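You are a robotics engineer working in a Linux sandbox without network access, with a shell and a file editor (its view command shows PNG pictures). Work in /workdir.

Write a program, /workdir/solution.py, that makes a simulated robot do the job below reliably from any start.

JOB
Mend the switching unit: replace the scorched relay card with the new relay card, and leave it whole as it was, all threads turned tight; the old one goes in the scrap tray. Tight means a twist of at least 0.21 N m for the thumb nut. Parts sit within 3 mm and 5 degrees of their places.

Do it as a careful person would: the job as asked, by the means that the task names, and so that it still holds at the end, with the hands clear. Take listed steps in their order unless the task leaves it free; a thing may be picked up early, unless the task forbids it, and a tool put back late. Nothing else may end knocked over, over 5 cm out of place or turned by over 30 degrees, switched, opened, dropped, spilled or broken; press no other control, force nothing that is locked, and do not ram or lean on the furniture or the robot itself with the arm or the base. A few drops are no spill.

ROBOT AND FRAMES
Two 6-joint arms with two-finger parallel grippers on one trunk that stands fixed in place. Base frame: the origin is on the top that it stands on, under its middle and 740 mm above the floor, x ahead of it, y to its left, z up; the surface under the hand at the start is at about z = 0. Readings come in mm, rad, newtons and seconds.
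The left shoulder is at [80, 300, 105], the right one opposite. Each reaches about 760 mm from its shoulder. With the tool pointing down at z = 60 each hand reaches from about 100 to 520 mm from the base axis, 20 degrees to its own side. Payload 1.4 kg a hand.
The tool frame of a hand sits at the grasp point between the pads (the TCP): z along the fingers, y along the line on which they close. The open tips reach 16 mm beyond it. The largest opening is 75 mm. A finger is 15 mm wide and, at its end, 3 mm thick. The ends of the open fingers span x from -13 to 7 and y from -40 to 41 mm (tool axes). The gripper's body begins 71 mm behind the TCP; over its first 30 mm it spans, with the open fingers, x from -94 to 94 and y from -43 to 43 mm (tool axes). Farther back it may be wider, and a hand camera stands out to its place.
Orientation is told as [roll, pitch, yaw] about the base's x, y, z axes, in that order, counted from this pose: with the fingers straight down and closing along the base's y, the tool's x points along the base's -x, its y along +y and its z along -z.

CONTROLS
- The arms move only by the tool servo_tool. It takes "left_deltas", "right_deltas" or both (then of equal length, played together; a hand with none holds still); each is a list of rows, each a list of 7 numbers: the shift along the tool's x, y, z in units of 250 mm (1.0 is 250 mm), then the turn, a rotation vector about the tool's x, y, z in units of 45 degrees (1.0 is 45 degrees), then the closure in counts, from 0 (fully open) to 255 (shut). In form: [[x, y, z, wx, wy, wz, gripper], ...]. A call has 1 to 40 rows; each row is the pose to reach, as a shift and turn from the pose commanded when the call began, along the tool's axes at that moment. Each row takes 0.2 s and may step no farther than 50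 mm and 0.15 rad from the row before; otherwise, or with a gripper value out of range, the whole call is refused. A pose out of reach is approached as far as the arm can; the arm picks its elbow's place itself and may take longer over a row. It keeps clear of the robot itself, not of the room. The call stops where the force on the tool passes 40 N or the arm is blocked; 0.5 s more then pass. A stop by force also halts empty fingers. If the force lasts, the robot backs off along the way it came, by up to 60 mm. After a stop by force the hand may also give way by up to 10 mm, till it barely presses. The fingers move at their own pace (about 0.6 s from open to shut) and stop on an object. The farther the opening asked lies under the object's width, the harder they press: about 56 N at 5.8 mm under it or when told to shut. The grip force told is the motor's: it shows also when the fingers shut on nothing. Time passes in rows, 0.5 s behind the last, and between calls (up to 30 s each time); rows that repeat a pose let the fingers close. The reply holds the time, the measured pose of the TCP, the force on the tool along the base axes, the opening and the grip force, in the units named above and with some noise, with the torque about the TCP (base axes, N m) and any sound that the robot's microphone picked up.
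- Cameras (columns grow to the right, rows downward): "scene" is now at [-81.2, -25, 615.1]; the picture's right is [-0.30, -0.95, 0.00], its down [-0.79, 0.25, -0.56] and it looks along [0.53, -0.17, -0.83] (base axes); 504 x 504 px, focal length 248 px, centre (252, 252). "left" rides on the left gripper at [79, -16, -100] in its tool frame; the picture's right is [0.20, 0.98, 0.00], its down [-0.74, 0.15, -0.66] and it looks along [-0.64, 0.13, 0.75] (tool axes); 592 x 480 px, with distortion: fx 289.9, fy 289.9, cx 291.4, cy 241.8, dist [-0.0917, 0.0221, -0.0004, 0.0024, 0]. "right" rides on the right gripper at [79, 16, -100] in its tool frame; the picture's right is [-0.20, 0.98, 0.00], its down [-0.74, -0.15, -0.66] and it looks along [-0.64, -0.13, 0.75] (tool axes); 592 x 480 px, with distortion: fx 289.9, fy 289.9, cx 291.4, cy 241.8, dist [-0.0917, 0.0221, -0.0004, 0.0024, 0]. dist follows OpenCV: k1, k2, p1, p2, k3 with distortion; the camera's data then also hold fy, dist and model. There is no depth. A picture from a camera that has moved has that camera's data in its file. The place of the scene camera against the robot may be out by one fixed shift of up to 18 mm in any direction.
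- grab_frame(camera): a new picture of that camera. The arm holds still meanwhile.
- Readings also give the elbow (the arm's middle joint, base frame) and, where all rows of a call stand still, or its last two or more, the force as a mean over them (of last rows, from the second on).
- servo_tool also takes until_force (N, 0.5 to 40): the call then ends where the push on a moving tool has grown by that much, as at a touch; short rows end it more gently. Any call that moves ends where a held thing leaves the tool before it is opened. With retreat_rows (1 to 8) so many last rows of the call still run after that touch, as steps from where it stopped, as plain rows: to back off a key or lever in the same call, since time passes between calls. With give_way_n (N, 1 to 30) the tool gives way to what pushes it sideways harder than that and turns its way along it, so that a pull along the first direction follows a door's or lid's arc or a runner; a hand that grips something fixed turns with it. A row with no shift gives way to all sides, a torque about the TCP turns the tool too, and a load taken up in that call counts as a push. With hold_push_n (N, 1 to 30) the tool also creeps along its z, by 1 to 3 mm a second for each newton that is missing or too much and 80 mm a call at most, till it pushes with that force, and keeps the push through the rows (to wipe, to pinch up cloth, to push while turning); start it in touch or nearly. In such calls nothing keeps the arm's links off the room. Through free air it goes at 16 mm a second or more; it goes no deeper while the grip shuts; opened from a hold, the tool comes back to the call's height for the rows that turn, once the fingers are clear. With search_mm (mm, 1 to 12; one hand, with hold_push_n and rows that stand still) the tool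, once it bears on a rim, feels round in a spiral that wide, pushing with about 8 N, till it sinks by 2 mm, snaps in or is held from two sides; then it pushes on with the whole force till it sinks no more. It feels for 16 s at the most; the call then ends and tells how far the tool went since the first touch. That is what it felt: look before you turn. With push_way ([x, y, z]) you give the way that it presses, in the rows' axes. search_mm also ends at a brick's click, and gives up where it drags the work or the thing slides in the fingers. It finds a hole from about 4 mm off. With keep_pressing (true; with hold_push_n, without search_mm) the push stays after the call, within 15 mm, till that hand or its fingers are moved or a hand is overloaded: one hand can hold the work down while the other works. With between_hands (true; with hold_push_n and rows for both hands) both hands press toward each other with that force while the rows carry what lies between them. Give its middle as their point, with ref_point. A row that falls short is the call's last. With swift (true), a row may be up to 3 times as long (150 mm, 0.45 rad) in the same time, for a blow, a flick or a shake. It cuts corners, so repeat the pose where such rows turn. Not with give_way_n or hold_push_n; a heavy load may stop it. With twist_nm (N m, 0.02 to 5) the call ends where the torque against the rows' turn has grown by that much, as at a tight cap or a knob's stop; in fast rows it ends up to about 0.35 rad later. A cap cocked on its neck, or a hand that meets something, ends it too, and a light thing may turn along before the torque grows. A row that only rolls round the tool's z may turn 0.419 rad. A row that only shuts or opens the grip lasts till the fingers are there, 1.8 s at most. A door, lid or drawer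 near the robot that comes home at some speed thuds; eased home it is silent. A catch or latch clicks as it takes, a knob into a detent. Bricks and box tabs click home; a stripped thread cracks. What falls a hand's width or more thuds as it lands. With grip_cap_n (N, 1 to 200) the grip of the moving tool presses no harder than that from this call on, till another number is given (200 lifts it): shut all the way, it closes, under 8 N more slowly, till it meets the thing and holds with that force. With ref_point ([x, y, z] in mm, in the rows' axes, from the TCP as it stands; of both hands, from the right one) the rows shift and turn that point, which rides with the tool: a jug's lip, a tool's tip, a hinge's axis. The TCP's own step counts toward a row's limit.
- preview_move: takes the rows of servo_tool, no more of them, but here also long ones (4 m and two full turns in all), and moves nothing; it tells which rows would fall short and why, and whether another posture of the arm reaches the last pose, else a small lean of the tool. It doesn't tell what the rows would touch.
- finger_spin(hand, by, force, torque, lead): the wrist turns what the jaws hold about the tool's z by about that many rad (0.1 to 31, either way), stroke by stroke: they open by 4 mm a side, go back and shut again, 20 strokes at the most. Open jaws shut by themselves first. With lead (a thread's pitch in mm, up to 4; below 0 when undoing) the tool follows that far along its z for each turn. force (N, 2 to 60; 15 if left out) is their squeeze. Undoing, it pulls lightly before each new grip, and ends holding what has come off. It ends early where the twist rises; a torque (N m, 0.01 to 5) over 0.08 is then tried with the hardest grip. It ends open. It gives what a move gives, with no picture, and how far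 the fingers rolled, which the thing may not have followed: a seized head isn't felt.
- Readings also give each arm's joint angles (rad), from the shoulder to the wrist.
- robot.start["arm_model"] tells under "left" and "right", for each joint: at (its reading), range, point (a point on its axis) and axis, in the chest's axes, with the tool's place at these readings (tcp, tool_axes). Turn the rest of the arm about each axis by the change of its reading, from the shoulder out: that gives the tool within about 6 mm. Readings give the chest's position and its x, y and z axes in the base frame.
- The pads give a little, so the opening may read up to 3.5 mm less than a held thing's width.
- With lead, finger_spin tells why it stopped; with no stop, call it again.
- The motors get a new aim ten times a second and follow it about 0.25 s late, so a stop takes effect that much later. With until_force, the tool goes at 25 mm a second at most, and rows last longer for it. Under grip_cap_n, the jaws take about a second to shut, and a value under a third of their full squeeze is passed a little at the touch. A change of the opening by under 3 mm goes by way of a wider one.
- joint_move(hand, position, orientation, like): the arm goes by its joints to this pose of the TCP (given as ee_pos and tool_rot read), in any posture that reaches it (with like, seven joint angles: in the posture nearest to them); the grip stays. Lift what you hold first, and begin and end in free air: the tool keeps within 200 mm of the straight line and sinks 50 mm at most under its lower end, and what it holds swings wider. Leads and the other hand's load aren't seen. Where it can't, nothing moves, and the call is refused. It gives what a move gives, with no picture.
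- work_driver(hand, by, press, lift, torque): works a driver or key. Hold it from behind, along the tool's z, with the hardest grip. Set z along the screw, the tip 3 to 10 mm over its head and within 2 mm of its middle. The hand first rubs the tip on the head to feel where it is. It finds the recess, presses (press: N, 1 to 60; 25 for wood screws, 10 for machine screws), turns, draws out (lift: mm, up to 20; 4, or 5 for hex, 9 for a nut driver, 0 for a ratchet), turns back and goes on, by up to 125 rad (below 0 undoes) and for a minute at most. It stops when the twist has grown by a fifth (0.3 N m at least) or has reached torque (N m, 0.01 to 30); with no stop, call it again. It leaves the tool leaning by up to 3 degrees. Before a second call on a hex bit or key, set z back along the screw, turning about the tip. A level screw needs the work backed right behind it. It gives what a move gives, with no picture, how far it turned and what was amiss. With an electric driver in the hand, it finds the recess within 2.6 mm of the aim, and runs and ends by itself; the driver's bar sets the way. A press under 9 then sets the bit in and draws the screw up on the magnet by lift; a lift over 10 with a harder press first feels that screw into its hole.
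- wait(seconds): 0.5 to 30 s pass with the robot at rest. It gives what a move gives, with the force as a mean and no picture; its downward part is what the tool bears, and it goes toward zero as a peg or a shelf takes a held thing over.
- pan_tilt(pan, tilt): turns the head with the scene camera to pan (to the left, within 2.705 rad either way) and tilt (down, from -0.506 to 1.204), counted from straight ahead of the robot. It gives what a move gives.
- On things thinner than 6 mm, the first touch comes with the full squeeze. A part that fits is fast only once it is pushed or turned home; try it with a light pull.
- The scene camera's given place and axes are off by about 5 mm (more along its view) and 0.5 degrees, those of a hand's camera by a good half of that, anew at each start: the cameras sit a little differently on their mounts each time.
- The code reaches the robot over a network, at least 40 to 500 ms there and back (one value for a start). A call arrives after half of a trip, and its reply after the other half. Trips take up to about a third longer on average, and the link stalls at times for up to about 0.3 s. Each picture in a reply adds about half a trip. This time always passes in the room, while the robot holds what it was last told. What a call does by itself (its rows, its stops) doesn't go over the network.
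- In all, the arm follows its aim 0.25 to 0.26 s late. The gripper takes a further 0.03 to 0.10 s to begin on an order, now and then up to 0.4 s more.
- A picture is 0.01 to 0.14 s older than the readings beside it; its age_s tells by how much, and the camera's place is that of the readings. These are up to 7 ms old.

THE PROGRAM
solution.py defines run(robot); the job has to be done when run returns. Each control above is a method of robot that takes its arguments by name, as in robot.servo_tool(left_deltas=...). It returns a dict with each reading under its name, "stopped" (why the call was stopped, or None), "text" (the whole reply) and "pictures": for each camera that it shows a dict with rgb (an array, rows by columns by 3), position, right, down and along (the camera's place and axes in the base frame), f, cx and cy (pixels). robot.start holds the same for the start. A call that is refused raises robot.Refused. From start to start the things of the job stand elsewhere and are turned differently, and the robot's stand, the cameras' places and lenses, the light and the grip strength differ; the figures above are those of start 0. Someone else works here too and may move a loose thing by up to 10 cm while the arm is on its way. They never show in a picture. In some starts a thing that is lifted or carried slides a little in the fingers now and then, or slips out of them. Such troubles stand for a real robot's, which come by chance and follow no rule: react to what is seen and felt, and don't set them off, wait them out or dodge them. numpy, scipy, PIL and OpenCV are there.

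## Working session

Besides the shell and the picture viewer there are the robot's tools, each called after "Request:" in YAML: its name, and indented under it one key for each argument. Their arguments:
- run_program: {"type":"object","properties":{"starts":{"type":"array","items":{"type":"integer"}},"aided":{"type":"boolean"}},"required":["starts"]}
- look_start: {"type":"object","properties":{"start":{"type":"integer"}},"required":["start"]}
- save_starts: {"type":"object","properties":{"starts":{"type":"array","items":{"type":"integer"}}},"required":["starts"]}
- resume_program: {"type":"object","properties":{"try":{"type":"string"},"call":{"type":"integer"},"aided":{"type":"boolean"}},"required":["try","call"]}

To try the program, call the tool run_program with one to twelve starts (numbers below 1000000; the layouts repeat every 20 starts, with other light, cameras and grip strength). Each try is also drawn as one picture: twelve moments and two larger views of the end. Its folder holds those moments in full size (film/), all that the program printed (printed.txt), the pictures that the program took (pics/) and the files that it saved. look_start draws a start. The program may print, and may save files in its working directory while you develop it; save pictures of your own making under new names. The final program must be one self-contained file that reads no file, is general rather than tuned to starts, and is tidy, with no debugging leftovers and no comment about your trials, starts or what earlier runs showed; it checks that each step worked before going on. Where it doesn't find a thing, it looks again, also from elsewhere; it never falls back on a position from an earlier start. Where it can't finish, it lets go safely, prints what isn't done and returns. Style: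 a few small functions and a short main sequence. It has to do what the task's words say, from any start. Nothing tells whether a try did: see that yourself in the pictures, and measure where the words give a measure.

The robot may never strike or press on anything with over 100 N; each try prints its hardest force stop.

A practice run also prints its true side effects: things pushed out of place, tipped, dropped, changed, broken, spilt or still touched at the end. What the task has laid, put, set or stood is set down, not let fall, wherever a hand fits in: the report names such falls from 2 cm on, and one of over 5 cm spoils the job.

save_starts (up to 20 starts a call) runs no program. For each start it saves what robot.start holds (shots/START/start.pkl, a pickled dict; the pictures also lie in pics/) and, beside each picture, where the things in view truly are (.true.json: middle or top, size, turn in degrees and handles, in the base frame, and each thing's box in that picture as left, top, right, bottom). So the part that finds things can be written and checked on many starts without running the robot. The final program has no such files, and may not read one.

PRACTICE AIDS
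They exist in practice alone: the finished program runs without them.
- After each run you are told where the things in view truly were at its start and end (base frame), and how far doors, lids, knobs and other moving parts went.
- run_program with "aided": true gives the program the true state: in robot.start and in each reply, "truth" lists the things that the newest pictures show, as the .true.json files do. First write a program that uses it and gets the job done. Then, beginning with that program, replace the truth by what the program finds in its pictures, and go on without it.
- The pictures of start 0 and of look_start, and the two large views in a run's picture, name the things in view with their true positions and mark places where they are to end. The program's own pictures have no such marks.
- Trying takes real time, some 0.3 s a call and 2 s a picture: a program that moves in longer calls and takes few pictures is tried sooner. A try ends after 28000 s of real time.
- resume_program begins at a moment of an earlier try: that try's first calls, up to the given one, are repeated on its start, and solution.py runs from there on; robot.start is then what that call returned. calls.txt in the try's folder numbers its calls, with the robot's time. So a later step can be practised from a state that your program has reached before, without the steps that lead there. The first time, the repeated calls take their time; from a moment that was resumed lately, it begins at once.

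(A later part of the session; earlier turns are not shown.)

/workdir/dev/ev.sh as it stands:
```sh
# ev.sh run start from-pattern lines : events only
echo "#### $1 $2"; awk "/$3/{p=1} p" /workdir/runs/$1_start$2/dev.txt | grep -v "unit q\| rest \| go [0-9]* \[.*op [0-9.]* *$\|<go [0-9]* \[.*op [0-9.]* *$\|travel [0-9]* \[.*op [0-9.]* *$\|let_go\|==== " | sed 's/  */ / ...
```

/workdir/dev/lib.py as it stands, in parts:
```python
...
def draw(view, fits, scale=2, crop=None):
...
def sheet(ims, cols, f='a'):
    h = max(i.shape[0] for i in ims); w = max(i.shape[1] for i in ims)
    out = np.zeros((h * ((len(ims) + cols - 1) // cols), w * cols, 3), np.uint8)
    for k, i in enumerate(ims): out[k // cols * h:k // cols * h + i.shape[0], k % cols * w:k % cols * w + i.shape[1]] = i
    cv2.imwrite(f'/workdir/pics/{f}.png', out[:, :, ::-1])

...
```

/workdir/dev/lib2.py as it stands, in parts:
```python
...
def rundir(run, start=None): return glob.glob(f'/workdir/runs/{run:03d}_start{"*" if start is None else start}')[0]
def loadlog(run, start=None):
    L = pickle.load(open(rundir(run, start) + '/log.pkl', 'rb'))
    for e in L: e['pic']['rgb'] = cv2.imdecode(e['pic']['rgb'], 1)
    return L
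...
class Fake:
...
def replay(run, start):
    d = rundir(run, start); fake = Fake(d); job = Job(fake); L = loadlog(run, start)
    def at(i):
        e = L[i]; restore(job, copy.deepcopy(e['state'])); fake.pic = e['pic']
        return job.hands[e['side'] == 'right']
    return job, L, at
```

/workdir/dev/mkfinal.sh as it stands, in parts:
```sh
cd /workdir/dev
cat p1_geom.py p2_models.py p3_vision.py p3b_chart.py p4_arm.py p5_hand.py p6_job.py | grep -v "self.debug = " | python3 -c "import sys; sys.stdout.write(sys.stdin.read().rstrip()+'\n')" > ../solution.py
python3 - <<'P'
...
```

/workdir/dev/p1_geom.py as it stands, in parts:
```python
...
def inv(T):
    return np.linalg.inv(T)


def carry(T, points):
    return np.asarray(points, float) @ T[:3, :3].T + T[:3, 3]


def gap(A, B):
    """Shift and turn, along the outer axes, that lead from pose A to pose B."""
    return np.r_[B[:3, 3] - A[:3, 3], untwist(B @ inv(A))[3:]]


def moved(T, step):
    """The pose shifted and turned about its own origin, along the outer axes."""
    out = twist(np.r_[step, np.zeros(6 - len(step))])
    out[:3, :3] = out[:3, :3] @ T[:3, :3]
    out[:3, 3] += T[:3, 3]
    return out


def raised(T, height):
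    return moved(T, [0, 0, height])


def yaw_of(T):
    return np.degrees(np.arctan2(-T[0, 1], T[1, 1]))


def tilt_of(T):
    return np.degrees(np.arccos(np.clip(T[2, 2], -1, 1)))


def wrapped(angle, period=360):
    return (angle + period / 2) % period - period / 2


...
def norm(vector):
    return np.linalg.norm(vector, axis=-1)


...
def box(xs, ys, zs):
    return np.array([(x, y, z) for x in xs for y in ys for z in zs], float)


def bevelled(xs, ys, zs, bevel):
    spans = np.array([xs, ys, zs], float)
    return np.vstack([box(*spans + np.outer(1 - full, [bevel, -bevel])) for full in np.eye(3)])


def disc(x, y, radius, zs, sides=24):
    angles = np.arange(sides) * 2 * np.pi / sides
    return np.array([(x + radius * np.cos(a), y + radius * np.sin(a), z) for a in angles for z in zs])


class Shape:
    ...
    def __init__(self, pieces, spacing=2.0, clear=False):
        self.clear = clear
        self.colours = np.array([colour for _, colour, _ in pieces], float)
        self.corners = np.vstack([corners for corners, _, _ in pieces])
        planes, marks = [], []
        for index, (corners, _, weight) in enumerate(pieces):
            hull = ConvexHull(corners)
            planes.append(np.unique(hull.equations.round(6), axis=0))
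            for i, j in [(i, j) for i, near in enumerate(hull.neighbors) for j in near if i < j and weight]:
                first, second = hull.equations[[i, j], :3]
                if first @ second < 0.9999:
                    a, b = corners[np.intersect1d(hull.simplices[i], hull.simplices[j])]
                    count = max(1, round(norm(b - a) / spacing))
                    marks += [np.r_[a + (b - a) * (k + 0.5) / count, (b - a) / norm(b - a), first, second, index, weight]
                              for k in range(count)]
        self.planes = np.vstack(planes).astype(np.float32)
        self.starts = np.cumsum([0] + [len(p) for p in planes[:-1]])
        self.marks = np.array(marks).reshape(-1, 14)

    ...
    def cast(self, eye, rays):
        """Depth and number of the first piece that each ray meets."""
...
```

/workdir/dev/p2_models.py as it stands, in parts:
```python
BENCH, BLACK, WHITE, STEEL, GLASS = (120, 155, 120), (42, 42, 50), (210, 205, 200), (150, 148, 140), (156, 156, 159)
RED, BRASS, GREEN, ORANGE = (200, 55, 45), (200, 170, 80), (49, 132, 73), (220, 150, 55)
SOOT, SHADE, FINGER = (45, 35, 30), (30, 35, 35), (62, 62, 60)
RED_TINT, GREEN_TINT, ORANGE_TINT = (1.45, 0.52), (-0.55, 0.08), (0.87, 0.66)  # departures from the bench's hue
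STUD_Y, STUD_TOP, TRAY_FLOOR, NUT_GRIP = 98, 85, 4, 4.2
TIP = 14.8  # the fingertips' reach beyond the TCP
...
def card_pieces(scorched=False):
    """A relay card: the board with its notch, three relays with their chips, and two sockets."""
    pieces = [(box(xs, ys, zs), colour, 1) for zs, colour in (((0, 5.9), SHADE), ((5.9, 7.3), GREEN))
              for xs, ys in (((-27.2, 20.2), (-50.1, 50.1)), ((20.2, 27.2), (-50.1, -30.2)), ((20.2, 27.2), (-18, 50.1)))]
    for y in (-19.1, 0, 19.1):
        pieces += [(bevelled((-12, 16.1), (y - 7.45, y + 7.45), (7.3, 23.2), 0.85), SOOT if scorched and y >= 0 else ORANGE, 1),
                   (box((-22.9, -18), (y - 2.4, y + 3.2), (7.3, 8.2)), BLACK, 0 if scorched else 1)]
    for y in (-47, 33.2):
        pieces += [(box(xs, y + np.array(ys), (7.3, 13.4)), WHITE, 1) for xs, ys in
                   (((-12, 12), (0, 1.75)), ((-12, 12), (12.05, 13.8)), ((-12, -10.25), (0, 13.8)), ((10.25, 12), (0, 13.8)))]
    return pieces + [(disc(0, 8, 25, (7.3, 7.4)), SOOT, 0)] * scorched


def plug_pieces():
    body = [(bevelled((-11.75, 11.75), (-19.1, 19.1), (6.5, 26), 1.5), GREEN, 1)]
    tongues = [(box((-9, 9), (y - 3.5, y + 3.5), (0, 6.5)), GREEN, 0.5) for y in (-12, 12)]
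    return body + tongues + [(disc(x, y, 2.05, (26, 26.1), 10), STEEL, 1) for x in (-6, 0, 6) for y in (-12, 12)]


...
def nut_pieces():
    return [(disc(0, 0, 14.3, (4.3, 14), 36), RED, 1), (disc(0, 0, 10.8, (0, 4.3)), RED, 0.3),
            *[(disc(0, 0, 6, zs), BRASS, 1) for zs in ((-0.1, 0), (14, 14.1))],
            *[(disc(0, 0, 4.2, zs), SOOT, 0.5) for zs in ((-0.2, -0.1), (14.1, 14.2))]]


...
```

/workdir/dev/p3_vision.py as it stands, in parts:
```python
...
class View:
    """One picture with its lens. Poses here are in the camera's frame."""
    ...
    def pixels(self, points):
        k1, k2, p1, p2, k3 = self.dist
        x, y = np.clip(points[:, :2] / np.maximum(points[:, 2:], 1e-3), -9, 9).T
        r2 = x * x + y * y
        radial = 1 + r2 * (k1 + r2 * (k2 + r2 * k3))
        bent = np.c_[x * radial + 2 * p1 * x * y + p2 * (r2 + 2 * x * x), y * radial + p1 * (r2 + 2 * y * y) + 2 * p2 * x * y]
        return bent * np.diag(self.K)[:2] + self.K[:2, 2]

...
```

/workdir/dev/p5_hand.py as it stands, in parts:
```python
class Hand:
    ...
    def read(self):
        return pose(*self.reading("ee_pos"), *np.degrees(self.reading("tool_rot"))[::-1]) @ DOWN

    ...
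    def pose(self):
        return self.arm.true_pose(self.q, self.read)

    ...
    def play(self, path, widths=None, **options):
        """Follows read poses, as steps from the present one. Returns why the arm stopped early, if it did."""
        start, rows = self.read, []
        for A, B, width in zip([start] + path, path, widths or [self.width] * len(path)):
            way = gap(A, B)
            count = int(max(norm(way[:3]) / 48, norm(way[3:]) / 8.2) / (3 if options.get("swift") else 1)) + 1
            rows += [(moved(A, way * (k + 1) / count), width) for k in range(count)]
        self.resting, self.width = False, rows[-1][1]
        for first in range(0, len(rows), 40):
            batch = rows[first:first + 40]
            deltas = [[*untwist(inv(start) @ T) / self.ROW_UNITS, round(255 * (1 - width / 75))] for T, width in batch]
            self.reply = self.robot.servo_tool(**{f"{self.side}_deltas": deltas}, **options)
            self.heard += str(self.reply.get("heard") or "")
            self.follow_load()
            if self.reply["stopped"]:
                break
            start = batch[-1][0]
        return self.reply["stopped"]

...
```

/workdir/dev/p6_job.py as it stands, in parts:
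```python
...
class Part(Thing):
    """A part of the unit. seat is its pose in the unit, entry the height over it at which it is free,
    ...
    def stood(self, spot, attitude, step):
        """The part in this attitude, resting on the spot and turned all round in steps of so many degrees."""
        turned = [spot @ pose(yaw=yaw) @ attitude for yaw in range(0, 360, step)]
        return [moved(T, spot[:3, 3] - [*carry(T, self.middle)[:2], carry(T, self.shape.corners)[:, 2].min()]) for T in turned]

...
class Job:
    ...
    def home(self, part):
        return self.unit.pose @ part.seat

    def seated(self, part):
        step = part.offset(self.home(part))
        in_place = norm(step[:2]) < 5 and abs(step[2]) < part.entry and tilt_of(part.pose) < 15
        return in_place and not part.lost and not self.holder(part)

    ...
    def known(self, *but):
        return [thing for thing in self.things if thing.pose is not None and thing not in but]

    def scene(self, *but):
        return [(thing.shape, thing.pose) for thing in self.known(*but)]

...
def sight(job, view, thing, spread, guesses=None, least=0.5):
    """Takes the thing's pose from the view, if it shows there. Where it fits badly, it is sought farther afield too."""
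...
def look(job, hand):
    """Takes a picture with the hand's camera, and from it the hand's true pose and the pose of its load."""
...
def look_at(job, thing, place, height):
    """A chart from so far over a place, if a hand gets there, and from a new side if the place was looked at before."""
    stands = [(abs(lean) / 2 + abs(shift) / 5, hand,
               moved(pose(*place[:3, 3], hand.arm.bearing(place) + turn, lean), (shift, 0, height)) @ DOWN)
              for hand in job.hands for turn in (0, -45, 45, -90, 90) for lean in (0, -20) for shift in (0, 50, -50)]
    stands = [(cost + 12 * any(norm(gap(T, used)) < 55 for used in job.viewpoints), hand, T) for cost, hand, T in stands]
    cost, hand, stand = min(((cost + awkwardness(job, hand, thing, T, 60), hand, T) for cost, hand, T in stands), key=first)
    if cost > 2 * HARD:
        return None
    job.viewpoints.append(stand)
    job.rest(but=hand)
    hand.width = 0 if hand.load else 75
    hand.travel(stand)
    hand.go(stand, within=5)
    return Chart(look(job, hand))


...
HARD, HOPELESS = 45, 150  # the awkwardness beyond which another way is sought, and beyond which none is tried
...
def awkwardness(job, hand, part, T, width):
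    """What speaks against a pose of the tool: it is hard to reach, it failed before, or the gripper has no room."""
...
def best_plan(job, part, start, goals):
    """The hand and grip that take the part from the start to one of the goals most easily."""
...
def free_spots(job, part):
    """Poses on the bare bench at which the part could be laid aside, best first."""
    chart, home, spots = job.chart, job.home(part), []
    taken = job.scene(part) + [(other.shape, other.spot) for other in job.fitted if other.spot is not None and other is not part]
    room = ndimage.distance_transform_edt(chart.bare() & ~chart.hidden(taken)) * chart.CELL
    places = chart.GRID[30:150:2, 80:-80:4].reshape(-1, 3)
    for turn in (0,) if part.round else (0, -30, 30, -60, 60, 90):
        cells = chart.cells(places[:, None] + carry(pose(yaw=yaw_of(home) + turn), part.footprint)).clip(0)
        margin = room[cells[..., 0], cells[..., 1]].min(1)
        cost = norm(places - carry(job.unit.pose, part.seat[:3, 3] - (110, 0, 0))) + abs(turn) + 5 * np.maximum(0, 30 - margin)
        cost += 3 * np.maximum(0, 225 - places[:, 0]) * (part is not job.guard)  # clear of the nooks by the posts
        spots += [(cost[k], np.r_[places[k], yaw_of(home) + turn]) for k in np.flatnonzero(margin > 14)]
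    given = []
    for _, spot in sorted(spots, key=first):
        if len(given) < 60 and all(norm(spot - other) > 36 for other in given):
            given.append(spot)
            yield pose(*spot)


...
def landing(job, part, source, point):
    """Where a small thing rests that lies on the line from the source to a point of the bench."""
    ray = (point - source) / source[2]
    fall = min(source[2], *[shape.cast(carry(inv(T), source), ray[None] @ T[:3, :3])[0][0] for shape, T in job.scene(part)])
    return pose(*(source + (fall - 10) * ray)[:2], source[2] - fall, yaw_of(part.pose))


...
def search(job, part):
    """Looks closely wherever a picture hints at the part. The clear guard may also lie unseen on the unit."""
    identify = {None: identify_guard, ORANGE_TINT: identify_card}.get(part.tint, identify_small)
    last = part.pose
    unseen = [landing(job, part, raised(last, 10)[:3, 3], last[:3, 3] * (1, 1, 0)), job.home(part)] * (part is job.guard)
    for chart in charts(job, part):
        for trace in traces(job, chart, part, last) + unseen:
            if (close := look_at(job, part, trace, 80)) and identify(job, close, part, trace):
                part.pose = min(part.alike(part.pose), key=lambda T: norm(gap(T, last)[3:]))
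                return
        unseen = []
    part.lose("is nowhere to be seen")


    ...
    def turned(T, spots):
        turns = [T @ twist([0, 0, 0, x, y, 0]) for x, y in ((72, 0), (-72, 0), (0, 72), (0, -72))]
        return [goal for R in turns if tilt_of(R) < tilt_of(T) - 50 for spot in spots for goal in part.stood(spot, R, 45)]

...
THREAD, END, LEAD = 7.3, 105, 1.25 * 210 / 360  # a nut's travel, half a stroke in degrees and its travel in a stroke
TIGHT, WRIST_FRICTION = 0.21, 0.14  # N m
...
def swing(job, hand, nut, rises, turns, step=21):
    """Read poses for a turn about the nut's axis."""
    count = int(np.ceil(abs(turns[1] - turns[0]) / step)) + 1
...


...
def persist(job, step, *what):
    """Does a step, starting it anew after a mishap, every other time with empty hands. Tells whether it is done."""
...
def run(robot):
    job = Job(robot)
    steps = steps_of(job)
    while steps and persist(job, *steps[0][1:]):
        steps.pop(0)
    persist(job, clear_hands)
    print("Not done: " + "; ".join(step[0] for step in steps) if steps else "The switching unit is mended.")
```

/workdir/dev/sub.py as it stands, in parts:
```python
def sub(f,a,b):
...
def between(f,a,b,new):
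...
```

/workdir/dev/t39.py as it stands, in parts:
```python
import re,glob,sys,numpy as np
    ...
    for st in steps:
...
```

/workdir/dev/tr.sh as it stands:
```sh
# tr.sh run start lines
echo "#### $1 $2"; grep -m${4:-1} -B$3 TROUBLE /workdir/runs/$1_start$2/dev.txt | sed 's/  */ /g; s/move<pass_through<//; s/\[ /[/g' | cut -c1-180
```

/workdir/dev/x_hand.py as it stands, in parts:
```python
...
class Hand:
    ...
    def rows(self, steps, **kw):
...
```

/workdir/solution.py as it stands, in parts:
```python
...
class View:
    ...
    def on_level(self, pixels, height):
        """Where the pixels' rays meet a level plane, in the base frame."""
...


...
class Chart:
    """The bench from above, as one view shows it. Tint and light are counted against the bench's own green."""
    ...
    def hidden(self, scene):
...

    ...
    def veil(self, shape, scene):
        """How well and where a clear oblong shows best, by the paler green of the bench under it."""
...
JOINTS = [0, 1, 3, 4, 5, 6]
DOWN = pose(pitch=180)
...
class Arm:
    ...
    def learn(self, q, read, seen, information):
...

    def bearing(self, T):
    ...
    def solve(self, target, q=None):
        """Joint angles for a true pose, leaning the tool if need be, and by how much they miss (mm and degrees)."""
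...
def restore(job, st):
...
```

```bash
cd /workdir/dev; python3 t39.py 39 2>&1 | cut -c1-170; sh tr.sh 039 209 12 | grep -v "unit q" | cut -c1-150; sh ev.sh 039 209 TROUBLE 10 | cut -c1-140
```

```text
#### 039 209
306 t512 L rest 22 [270.6 393.7 168.9 -0.8 -2.8 23.9] F [-0.9, -0.3, -0.6] Mz 0.04 op 38.9 
307 t517 R travel 19 [297. -162.3 121.1 0.2 -13.7 88.5] F [4.0, 1.6, 2.5] Mz -0.08 op 74.7 
308 t518 R go 3 [294.9 -156.3 80.8 -0.3 -13.9 90. ] F [-1.0, -1.6, 2.1] Mz 0.05 op 74.7 
309 PIC 64 right look<close_look<pick<put_in
 right link plug q0.85 n129 [1.5 -170.3 -1.2 -0.8 -0.4 -0.2] d [0.3 0.6 -1.1 -0.4 -0.4 -0.1] 
 plan right link plug 4.0 right [-0. -3.6 28.8 0. -14. 90. ] [295.3 -37.1 37. 0. -0. -0.3]
310 t520 R go 3 [295.7 -157.9 46.1 0.1 -13.1 89.7] F [-1.0, -1.6, 0.7] Mz -0.04 op 41.1 
311 PIC 65 right look<reach_round<take_hold<pick
 right link plug q0.00 n10 [1.3 -169.5 -0.9 -0.8 -0.4 -0.3] d [-0.2 0.8 0.3 -0. 0. -0. ] 
 right link plug q0.05 n13 [6.5 -170. -0.4 -0.6 0.7 -0.9] d [5. 0.3 0.8 0.2 1.1 -0.7] 
!!!! TROUBLE the right link plug is no longer where it was
#### 039 209
!!!! TROUBLE the right link plug is no longer where it was
!!!! SEARCH right link plug
312 t525 R rest 21 [284.9 -354.4 168 -0.1 -0.5 -13.4] op 41.1 
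313 PIC 66 scene survey<charts
316 PIC 67 right look<look_at
 identify True trace [68.6 -214.8 0 ] False
 right link plug q0.90 n135 [64.3 -211.5 -0.6 -0.1 0.2 3.1] d [0 0 0 0 0 0.] 
 plan right link plug 2.5 right [0 0 27.8 0 0 90 ] [295.3 -37.1 37 0 0 -0.3]
318 PIC 68 right look<reach_round<take_hold<pick
 right link plug q0.88 n131 [64.4 -211.5 -0.6 -0.1 0.2 3.4] d [0.2 -0.1 0 0.1 -0.1 0.3] 
```

```bash
cd /workdir/dev; python3 t39.py 039 2>&1 | cut -c1-170; grep -l "Not done" ../runs/030_start*/printed.txt; for s in $(grep -l "Not done" ../runs/030_start*/printed.txt | sed 's/.*start//; s/\/.*//'); do echo $s $(grep -m1 DROP ../runs/030_start$s/dev.txt); done
```

```text
201  u11 u11 |10: p1 e1 |11: p1 e0 |12: p1 e0 |13: p1 e0 |14: p1 e0 s11 free0.14 T['0.54'] |15: p2 e1 s11 free0.13 T['0.53'] S1 
202  u11 u11 |10: p1 e0 |11: p1 e0 |12: p1 e0 |13: p1 e0 |14: p2 e1 s11 free0.12 T['0.49'] |15: p1 e0 s11 free0.11 T['0.61'] S0 
203  u11 u11 |10: p1 e0 |11: p1 e0 |12: p1 e0 |13: p2 e0 |14: p1 e0 s11 free0.12 T['0.46'] |15: p2 e2 s11 free0.14 T['0.52'] S0 
204  u11 u11 |10: p1 e0 |11: p1 e0 |12: p1 e0 |13: p1 e0 |14: p1 e0 s11 free0.12 T['0.51'] |15: p1 e0 s11 free0.16 T['0.4'] S0 
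205  u11 u11 |10: p1 e0 |11: p2 e1 |12: p1 e0 |13: p1 e0 |14: p1 e0 s11 free0.12 T['0.43'] |15: p1 e0 s11 free0.14 T['0.45'] S0 
206  u11 u11 |10: p1 e0 |11: p1 e0 |12: p1 e0 |13: p1 e0 |14: p2 e1 s11 free0.15 T['0.5'] |15: p1 e0 s11 free0.15 T['0.52'] S0 
207  u11 u11 |10: p1 e0 |11: p2 e1 |12: p1 e0 |13: p2 e0 |14: p1 e0 s11 free0.13 T['0.52'] |15: p1 e0 s11 free0.13 T['0.52'] S0 
208  u11 u11 |10: p2 e1 |11: p1 e0 |12: p1 e0 |13: p0 e0 |13: p1 e0 |14: p2 e1 s11 free0.12 T['0.49'] |15: p1 e0 s11 free0.13 T['0.57'] S1 
209  u11 u11 |10: p1 e1 |11: p1 e0 |12: p0 e0 |12: p1 e0 |13: p1 e1 |14: p1 e0 s11 free0.13 T['0.42'] |15: p1 e0 s11 free0.10 T['0.5'] S1 
210  u11 u11 |10: p1 e0 |11: p1 e0 |12: p1 e0 |13: p1 e0 |14: p1 e0 s11 free0.15 T['0.42'] |15: p1 e0 s11 free0.15 T['0.51'] S1 
211  u11 u11 |10: p1 e0 |11: p1 e0 |12: p1 e0 |13: p1 e0 |14: p1 e0 s11 free0.12 T['0.49'] |15: p1 e0 s11 free0.11 T['0.36'] S0 
212  u11 u11 |10: p1 e0 |11: p1 e0 |12: p1 e0 |13: p1 e0 |14: p2 e1 s11 free0.10 T['0.45'] |15: p1 e0 s11 free0.14 T['0.41'] S0 
../runs/030_start152/printed.txt
../runs/030_start154/printed.txt
../runs/030_start155/printed.txt
../runs/030_start156/printed.txt
../runs/030_start157/printed.txt
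../runs/030_start160/printed.txt
152 !!!! DROP scorched relay card 10
154 !!!! DROP scorched relay card 7
155 !!!! DROP scorched relay card 7
156 !!!! DROP scorched relay card 5
157 !!!! DROP scorched relay card 6
160 !!!! DROP scorched relay card 9
```

```bash
cd /workdir/dev; cat > t43.py <<'E'
from lib2 import *
ims=[]
for s in (152,154,155,156,157,160):
    job,L,at=replay(30,s)
    c0=next(np.r_[t['centre'][:2],0] for t in job.robot.start['truth'] if t['name']=='clear guard')
    best=None
    for i,e in enumerate(L):
        if e['side']=='scene' or not e['truth']: continue
        for t in e['truth']:
            if 'card' in t['name'] and 'centre' in t and t['tilt']>60:
                h=at(i); v=View(e['pic']); v.place=h.pose@h.mount
                p=carry(job.unit.pose,np.array(t['centre'])-c0); pc=carry(inv(v.place),[p]); c=v.pixels(pc)[0]
                if 60<c[0]<530 and 40<c[1]<300 and (best is None or norm(pc)[0]<best[0]): best=(norm(pc)[0],i,t,v,c)
    if best:
        d,i,t,v,c=best; print(s,i,round(d),t['name'],t['centre'],t['tilt'],t['yaw']); c=c.clip((80,80),(512,400))
        ims.append(draw(v,[],2.2,[c[0]-80,c[1]-80,c[0]+80,c[1]+80]))
sheet(ims,3)
E
python3 t43.py; grep -c DROP ../runs/030_start*/dev.txt | tr '\n' ' '
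```

```text
152 46 224 scorched relay card [321.0, -228.0, 11.0] 180 107.0
154 45 239 scorched relay card [164.0, -111.0, 14.0] 174 -12.0
155 49 238 scorched relay card [197.0, -76.0, 23.0] 144 -136.0
../runs/030_start152/dev.txt:1 ../runs/030_start153/dev.txt:1 ../runs/030_start154/dev.txt:1 ../runs/030_start155/dev.txt:1 ../runs/030_start156/dev.txt:1 ../runs/030_start157/dev.txt:1 ../runs/030_start158/dev.txt:1 ../runs/030_start159/dev.txt:1 ../runs/030_start160/dev.txt:1 ../runs/030_start161/dev.txt:1 ../runs/030_start162/dev.txt:1 ../runs/030_start163/dev.txt:1 
```

View /workdir/pics/a.png

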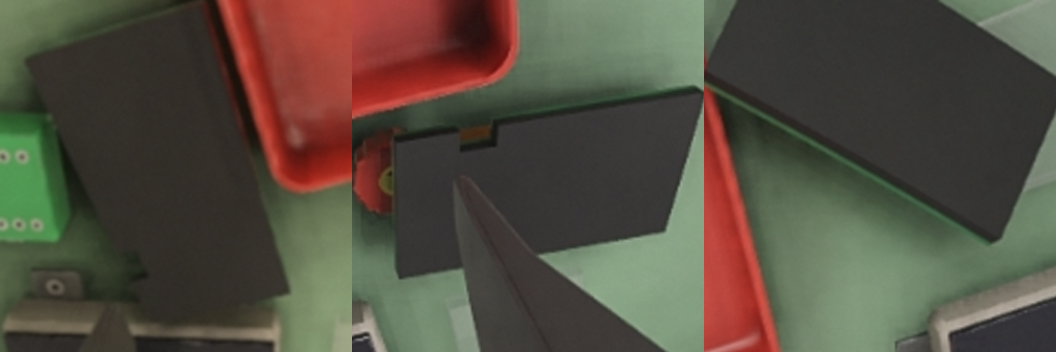

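```bash
cd /workdir/runs; for d in 039_start201 036_start191 039_start208 035_start178 030_start159 030_start161; do echo "## $d"; python3 - $d <<'E'
import sys,re
L=open(sys.argv[1]+'/dev.txt').read().splitlines()
for i,l in enumerate(L):
    if 'TROUBLE' in l and 'slipped' in l and not any('DROP' in x for x in L[i-3:i]):
        print(l[13:]); 
        for x in [x for x in L[i-6:i] if re.match(r'\d+ t',x)][-2:]: print('   ',re.sub(' +',' ',x).replace('move<pass_through<','')[:90])
        j=next(k for k in range(i,len(L)) if 'identify True' in L[k]); print('   ',re.sub(' +',' ',L[j+1])[:90])
E
done
```

```text
## 039_start201
the scorched relay card slipped out of the fingers
    246 t462 R go 2 [327.1 11.7 75. 0.1 -14.1 90.1] F [-3.5, -3.4, -3.7] Mz 0.02 op 26.9 
    247 t465 R travel 11 [ 218.5 -164.3 133.3 -1.1 -14.6 84.1] F [-0.4, 0.0, -0.8] Mz 0.01 op 
     scorched relay card q0.91 n364 [ -62.6 -108. 25.8 -3.4 -0.3 3.9] d [ 0. 0. 0. -0. 0. -0.]
## 036_start191
the new relay card slipped out of the fingers
    315 t688 L go 4 [217.3 106.1 53. 2.9 -3.3 -73. ] F [-1.7, 2.7, -3.0] Mz 0.03 op 51.8 
    316 t690 L travel 18 [224.6 70.6 144.8 3.9 -5.1 -60.7] F [1.6, -1.4, 0.8] Mz 0.05 op 0.0 s
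     new relay card q0.62 n287 [-53.5 212.9 5.5 -0. 13.2 -94.1] d [ 0. -0.1 0.1 0. -0. -0. ] e
the guard slipped out of the fingers
    415 t860 L jaws<let_go<take_hold 1 [150.7 -51.9 55.8 0.8 -15.4 -89.8] F [0.2, -1.8, 0.3] M
    416 t861 L let_go 3 [149.7 -51.7 83.7 0.6 -15. -89.9] F [0.1, 0.8, -2.7] Mz -0.01 op 15.9 
     guard q0.79 n175 [-101.4 4.3 0.2 -0.3 -0.4 0.7] d [-0. 0. 0. -0. -0. 0.] err [-0.4 0.3 0.
## 039_start208
the guard slipped out of the fingers
    377 t712 L jaws<let_go<take_hold 1 [241.3 142.3 44.1 -0.9 0.2 -89.7] F [1.2, 0.0, 0.5] Mz 
    378 t713 L let_go 2 [240.1 143.2 72.1 -1.1 0.4 -89.8] F [-0.2, 0.2, -3.6] Mz 0.05 op 16.0 
     guard q0.91 n200 [-114.3 -3.1 -0.4 0.8 -0.3 179.3] d [-0. -0. -0. -0. 0. 0.] 
## 035_start178
the guard slipped out of the fingers
    172 t331 R go 5 [163.1 -90.7 51. -0.6 -0.7 89.4] F [0.4, 4.6, 2.2] Mz -0.07 op 45.4 
    174 t332 R go 4 [162.1 -90.8 47.9 -0.5 0. 89.5] F [0.9, 0.2, -0.8] Mz -0.01 op 0.0 stopped
     guard q1.00 n285 [-114.7 -2.9 -0.2 0.1 0.6 0. ] d [ 0. -0. -0. 0. 0. 0.] 
## 030_start159
the guard slipped out of the fingers
    168 t312 R go 2 [288.9 -75.2 108. 0.4 0.2 90.1] F [-0.9, -1.2, -2.2] Mz 0.0 op 55.3 
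    169 t314 R travel 6 [186.2 -79.3 122.2 0.1 -0.4 90.2] F [-0.5, -0.7, -0.4] Mz -0.04 op 0.0
     guard q1.00 n262 [-97.2 -4. -0.3 0.2 0.4 0.5] d [-0. -0. -0. -0. 0. 0.] err [-0.1 0. -0.3
## 030_start161
the guard slipped out of the fingers
    385 t598 R go 2 [228.1 -21.4 50.9 -0.1 -0.4 90.3] F [0.3, -0.6, -1.4] Mz -0.02 op 55.1 
    386 t600 R travel 8 [301.9 -33.1 123.9 -0.6 -1. 89.9] F [2.6, 3.7, 2.1] Mz 0.02 op 0.1 sto
     guard q0.97 n266 [-106.8 -0.4 -0.5 0.6 -0.5 -168.2] d [ 0. -0. -0. 0. 0. -0.] err [ 0.2 0
```

```bash
cd /workdir/dev; sh mkfinal.sh; cp ../solution.py before_wrap.py; awk 'length>120 {print FILENAME": "$0}' p[0-9]*.py | sed 's/^p\([0-9b]*\)_[a-z]*.py: /\1:/'; python3 -m black --version 2>&1 | head -1
```

```text
once: ['run']
1434 lines; longest 136 ; over 120: 33 ; longest fn [(18, 'solve'), (19, 'screw_on'), (20, '__init__'), (21, '__init__')]
1:                    marks += [np.r_[a + (b - a) * (k + 0.5) / count, (b - a) / norm(b - a), first, second, index, weight]
2:              for xs, ys in (((-27.2, 20.2), (-50.1, 50.1)), ((20.2, 27.2), (-50.1, -30.2)), ((20.2, 27.2), (-18, 50.1)))]
2:        pieces += [(bevelled((-12, 16.1), (y - 7.45, y + 7.45), (7.3, 23.2), 0.85), SOOT if scorched and y >= 0 else ORANGE, 1),
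2:                   (((-12, 12), (0, 1.75)), ((-12, 12), (12.05, 13.8)), ((-12, -10.25), (0, 13.8)), ((10.25, 12), (0, 13.8)))]
3:        self.K = np.array([[picture["f"], 0, picture["cx"]], [0, picture.get("fy", picture["f"]), picture["cy"]], [0, 0, 1]])
3:        bent = np.c_[x * radial + 2 * p1 * x * y + p2 * (r2 + 2 * x * x), y * radial + p1 * (r2 + 2 * y * y) + 2 * p2 * x * y]
3:        tries = np.vstack([best, best[np.arange(1500) % len(best)] + scatter * random.normal(size=(1500, best.shape[1]))])
3b:        self.middle = view.on_level([view.K[:2, 2] * (1, 0.5 if view.foreground else 1)], 0)[0, :2].clip((60, -600), (570, 600))
3b:        votes = np.interp(paleness, [0.08, 0.22, 0.55, 0.7], [-0.5, 0.5, 0.5, 0]) * (self.light > 0.45) * ~self.hidden(scene)
3b:        """For each cell, how much it looks as if the shape, a telling part of the whole, stood there, turned as in T."""
4:        self.at, self.point, self.axis, limits = (np.array(model[key], float)[JOINTS] for key in ("at", "point", "axis", "range"))
4:            q = np.radians([bearing * self.axis[0, 2], 17, 86, 75, 90, wrapped(yaw_of(target) - bearing) * self.axis[5, 2]])
4:                step = np.radians(np.linalg.solve((J * free).T @ (J * free) + 1e-3 * np.eye(6), (J * free).T @ (miss * weights)))
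6:        return [moved(T, spot[:3, 3] - [*carry(T, self.middle)[:2], carry(T, self.shape.corners)[:, 2].min()]) for T in turned]
6:        self.nuts = [Part(f"{side} thumb nut", nut_pieces(), pose(0, end * STUD_Y, 72), 16, grips, period=30, tint=RED_TINT)
6:        self.plugs = [Part(f"{side} link plug", plug_pieces(), pose(0, end * 52, 37), 10, grips, period=180, tint=GREEN_TINT)
6:            hand.arm.learn(hand.q, hand.read, job.unit.pose @ inv(hand.mount @ fit.pose), change.T @ fit.information @ change)
6:    stands = [(cost + 12 * any(norm(gap(T, used)) < 55 for used in job.viewpoints), hand, T) for cost, hand, T in stands]
6:    cost, hand, stand = min(((cost + awkwardness(job, hand, thing, T, 60), hand, T) for cost, hand, T in stands), key=first)
6:    return [(abs(lean) / 4 + 8 * (tips[2] > 15), hand, raised(pose(*tips, yaw, lean), abs(lean) / 10) @ DOWN @ pose(z=-TIP), width)
6:    taken = job.scene(part) + [(other.shape, other.spot) for other in job.fitted if other.spot is not None and other is not part]
6:        cost = norm(places - carry(job.unit.pose, part.seat[:3, 3] - (110, 0, 0))) + abs(turn) + 5 * np.maximum(0, 30 - margin)
6:    return sight(job, look(job, hand), part, [1.5, 1.5, 1, 1, 1, 1] if job.seated(part) else [7, 7, 4, 6, 6, 7], guesses, 0.6)
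6:    if not sight(job, look(job, hand), part, [1, 1, 0.7, 0.7, 0.7, 1] if job.seated(part) else [2.5, 2.5, 1.5, 2, 2, 2.5]):
6:    deeper = 3 * (part is job.guard and job.seated(part))  # the guard is thin, and on its pillars there is room under it
6:    if not sight(job, look(job, hand), part, [3, 3, 2, 2, 2, 3], [pose(*part.pose[:2, 3], goal[2, 3], yaw_of(part.pose))]):
6:    """Lowers the load into its seat; where it catches on a rim, it is eased round till it sinks. Tells whether it is in."""
6:    fall = min(source[2], *[shape.cast(carry(inv(T), source), ray[None] @ T[:3, :3])[0][0] for shape, T in job.scene(part)])
6:    lookalikes = [(thing.shape, thing.pose) for thing in job.known(part) if thing.tint == part.tint or thing is job.leaflet]
6:    unseen = [landing(job, part, raised(last, 10)[:3, 3], last[:3, 3] * (1, 1, 0)), job.home(part)] * (part is job.guard)
6:        return [goal for R in turns if tilt_of(R) < tilt_of(T) - 50 for spot in spots for goal in part.stood(spot, R, 45)]
6:        roomy = [T for spot in spots for T in part.stood(spot, part.pose, 45) if best_plan(job, part, T, turned(T, [spot])).cost < HARD]
6:        hand.play(swing(job, hand, nut, (rise, rise + LEAD), (-END, END)), swift=True, twist_nm=2 * TIGHT if rise > 4 else 2)
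python3.13: No module named black
```

```bash
cd /workdir/dev; mkdir -p bak2; cp p[0-9]*.py bak2/; cat > e9.py <<'E'
from sub import *
import glob,re
def line(key,new):
    hits=[(f,l) for f in glob.glob('/workdir/dev/p[0-9]*.py') for l in open(f).read().splitlines() if key in l and len(l)>120]
    assert len(hits)==1,(key,hits)
    f,l=hits[0]; pad=re.match(' *',l)[0]
    sub(f.split('/')[-1],l+'\n',''.join(pad+x+'\n' for x in new.split('\n')))
sub('p1_geom.py',"first, second = hull.equations[[i, j], :3]\n                if first @ second < 0.9999:","face, other = hull.equations[[i, j], :3]\n                if face @ other < 0.9999:")
line("marks += [np.r_","edge = np.r_[(b - a) / norm(b - a), face, other, index, weight]")
sub('p1_geom.py',"                              for k in range(count)]","                    marks += [np.r_[a + (b - a) * (k + 0.5) / count, edge] for k in range(count)]")
between('p2_models.py',"    pieces = [(box(xs, ys, zs), colour, 1) for zs","    return pieces + [(disc(0, 8, 25",'''    board = (((-27.2, 20.2), (-50.1, 50.1)), ((20.2, 27.2), (-50.1, -30.2)), ((20.2, 27.2), (-18, 50.1)))
    socket = (((-12, 12), (0, 1.75)), ((-12, 12), (12.05, 13.8)), ((-12, -10.25), (0, 13.8)), ((10.25, 12), (0, 13.8)))
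    pieces = [(box(xs, ys, zs), colour, 1) for zs, colour in (((0, 5.9), SHADE), ((5.9, 7.3), GREEN))
              for xs, ys in board]
    for y in (-19.1, 0, 19.1):
        colour = SOOT if scorched and y >= 0 else ORANGE
        pieces += [(bevelled((-12, 16.1), (y - 7.45, y + 7.45), (7.3, 23.2), 0.85), colour, 1),
                   (box((-22.9, -18), (y - 2.4, y + 3.2), (7.3, 8.2)), BLACK, 0 if scorched else 1)]
    for y in (-47, 33.2):
        pieces += [(box(xs, y + np.array(ys), (7.3, 13.4)), WHITE, 1) for xs, ys in socket]
''')
line("self.K = ",'fx, fy = picture["f"], picture.get("fy", picture["f"])\nself.K = np.array([[fx, 0, picture["cx"]], [0, fy, picture["cy"]], [0, 0, 1]])')
line("bent = ","bent = np.c_[x * radial + 2 * p1 * x * y + p2 * (r2 + 2 * x * x),\n             y * radial + p1 * (r2 + 2 * y * y) + 2 * p2 * x * y]")
line("tries = np.vstack","jitter = scatter * random.normal(size=(1500, best.shape[1]))\ntries = np.vstack([best, best[np.arange(1500) % len(best)] + jitter])")
line("self.middle = view","aim = view.K[:2, 2] * (1, 0.5 if view.foreground else 1)\nself.middle = view.on_level([aim], 0)[0, :2].clip((60, -600), (570, 600))")
line("votes = ","votes = np.interp(paleness, [0.08, 0.22, 0.55, 0.7], [-0.5, 0.5, 0.5, 0])\nvotes *= (self.light > 0.45) & ~self.hidden(scene)")
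line("For each cell, how much",'"""For each cell, how much it looks as if the shape, a part of the whole, stood there, turned as in T."""')
line("self.at, self.point",'self.at, self.point, self.axis, limits = (\n    np.array(model[key], float)[JOINTS] for key in ("at", "point", "axis", "range"))')
line("q = np.radians([bearing","roll = wrapped(yaw_of(target) - bearing)\nq = np.radians([bearing * self.axis[0, 2], 17, 86, 75, 90, roll * self.axis[5, 2]])")
line("step = np.radians(np.linalg","usable = J * free\nstep = np.radians(np.linalg.solve(usable.T @ usable + 1e-3 * np.eye(6), usable.T @ (miss * weights)))")
line("return [moved(T, spot","return [moved(T, spot[:3, 3] - [*carry(T, self.middle)[:2], carry(T, self.shape.corners)[:, 2].min()])\n        for T in turned]")
line("self.nuts = ",'self.nuts = [Part(f"{side} thumb nut", nut_pieces(), pose(0, end * STUD_Y, 72), 16, grips,\n                  period=30, tint=RED_TINT)@@')
line("self.plugs = ",'self.plugs = [Part(f"{side} link plug", plug_pieces(), pose(0, end * 52, 37), 10, grips,\n                   period=180, tint=GREEN_TINT)@@')
s=open('p6_job.py').read(); open('p6_job.py','w').write(re.sub(r'@@\n +',' ',s))
line("hand.arm.learn(","seen = job.unit.pose @ inv(hand.mount @ fit.pose)\nhand.arm.learn(hand.q, hand.read, seen, change.T @ fit.information @ change)")
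between('p6_job.py',"    stands = [(abs(lean) / 2","    if cost > 2 * HARD",'''    def rated(hand, turn, lean, shift):
        T = moved(pose(*place[:3, 3], hand.arm.bearing(place) + turn, lean), (shift, 0, height)) @ DOWN
        stale = any(norm(gap(T, used)) < 55 for used in job.viewpoints)
        return abs(lean) / 2 + abs(shift) / 5 + 12 * stale + awkwardness(job, hand, thing, T, 60), hand, T

    cost, hand, stand = min((rated(hand, turn, lean, shift) for hand in job.hands for turn in (0, -45, 45, -90, 90)
                             for lean in (0, -20) for shift in (0, 50, -50)), key=first)
''')
line("return [(abs(lean) / 4","return [(abs(lean) / 4 + 8 * (tips[2] > 15), hand,\n         raised(pose(*tips, yaw, lean), abs(lean) / 10) @ DOWN @ pose(z=-TIP), width)")
line("taken = job.scene","taken = job.scene(part)\ntaken += [(other.shape, other.spot) for other in job.fitted if other.spot is not None and other is not part]")
line("cost = norm(places","cost = norm(places - handiest) + abs(turn) + 5 * np.maximum(0, 30 - margin)")
sub('p6_job.py',"    for turn in (0,) if part.round else","    handiest = carry(job.unit.pose, part.seat[:3, 3] - (110, 0, 0))\n    for turn in (0,) if part.round else")
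line("[1.5, 1.5, 1, 1, 1, 1] if","spread = [1.5, 1.5, 1, 1, 1, 1] if job.seated(part) else [7, 7, 4, 6, 6, 7]\nreturn sight(job, look(job, hand), part, spread, guesses, 0.6)")
line("[1, 1, 0.7, 0.7, 0.7, 1] if","spread = [1, 1, 0.7, 0.7, 0.7, 1] if job.seated(part) else [2.5, 2.5, 1.5, 2, 2, 2.5]\nif not sight(job, look(job, hand), part, spread):")
line("deeper = 3","deeper = 3 * (part is job.guard and job.seated(part))  # on its pillars the thin guard has room under it")
line("[3, 3, 2, 2, 2, 3]","upright = pose(*part.pose[:2, 3], goal[2, 3], yaw_of(part.pose))\nif not sight(job, look(job, hand), part, [3, 3, 2, 2, 2, 3], [upright]):")
line("Lowers the load into its seat",'"""Lowers the load into its seat, easing it round where it catches on a rim. Tells whether it is in."""')
line("fall = min(source","hits = [shape.cast(carry(inv(T), source), ray[None] @ T[:3, :3])[0][0] for shape, T in job.scene(part)]\nfall = min(source[2], *hits)")
line("lookalikes = ","lookalikes = [(thing.shape, thing.pose) for thing in job.known(part)\n              if thing.tint == part.tint or thing is job.leaflet]")
line("unseen = [landing","below = landing(job, part, raised(last, 10)[:3, 3], last[:3, 3] * (1, 1, 0))\nunseen = [below, job.home(part)] if part is job.guard else []")
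line("return [goal for R in turns","return [goal for R in turns if tilt_of(R) < tilt_of(T) - 50\n        for spot in spots for goal in part.stood(spot, R, 45)]")
line("roomy = ","roomy = [T for spot in spots for T in part.stood(spot, part.pose, 45)\n         if best_plan(job, part, T, turned(T, [spot])).cost < HARD]")
line("hand.play(swing(job","stroke = swing(job, hand, nut, (rise, rise + LEAD), (-END, END))\nhand.play(stroke, swift=True, twist_nm=2 * TIGHT if rise > 4 else 2)")
sub('p5_hand.py',"for first in range(0, len(rows), 40):\n            batch = rows[first:first + 40]","for done in range(0, len(rows), 40):\n            batch = rows[done:done + 40]")
between('p6_job.py',"    persist(job, clear_hands)\n    print",None,'''    undone = [step[0] for step in steps]
    if not persist(job, clear_hands):
        undone.append("clearing the hands")
    print("Not done: " + "; ".join(undone) if undone else "The switching unit is mended.")
''')
E
python3 e9.py && sh mkfinal.sh && awk 'length>120' ../solution.py; cat > t44.py <<'E'
import importlib.util,pickle,copy,numpy as np,cv2,os
def load(p):
    s=importlib.util.spec_from_file_location('m',p); m=importlib.util.module_from_spec(s); s.loader.exec_module(m); return m
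from lib2 import restore,Fake,loadlog,rundir
out=[]
for p in ('before_wrap.py','../solution.py'):
    m=load(p); r=[]
    for start in (208,209):
        fake=Fake(rundir(39,start)); job=m.Job(fake); L=loadlog(39,start)
        r+=[t.shape.marks for t in job.things]+[t.shape.colours for t in job.things]
        for i in range(8,len(L),9):
            e=L[i]
            if e['side']=='scene': continue
            restore(job,copy.deepcopy(e['state'])); fake.pic=e['pic']; h=job.hands[e['side']=='right']
            v=m.look(job,h); r.append(v.place); c=m.Chart(v); r.append(c.middle)
        r.append(job.chart.veil(job.guard.shape,job.scene(job.guard))[1]); r+=list(m.free_spots(job,job.plugs[0]))[:5]
        pl=m.best_plan(job,job.plugs[0],job.plugs[0].pose,r[-2:]); r+=[pl.cost,pl.grip]
    out.append(r)
print(len(out[0]),max(np.abs(np.array(a)-b).max() for a,b in zip(*out)))
E
PYTHONDONTWRITEBYTECODE=1 python3 t44.py; ls /workdir
```

```text
once: ['run']
1462 lines; longest 120 ; over 120: 0 ; longest fn [(19, 'screw_on'), (20, '__init__'), (20, 'solve'), (21, '__init__')]
106 0.0
dev
pics
runs
shots
solution.py
start0
```

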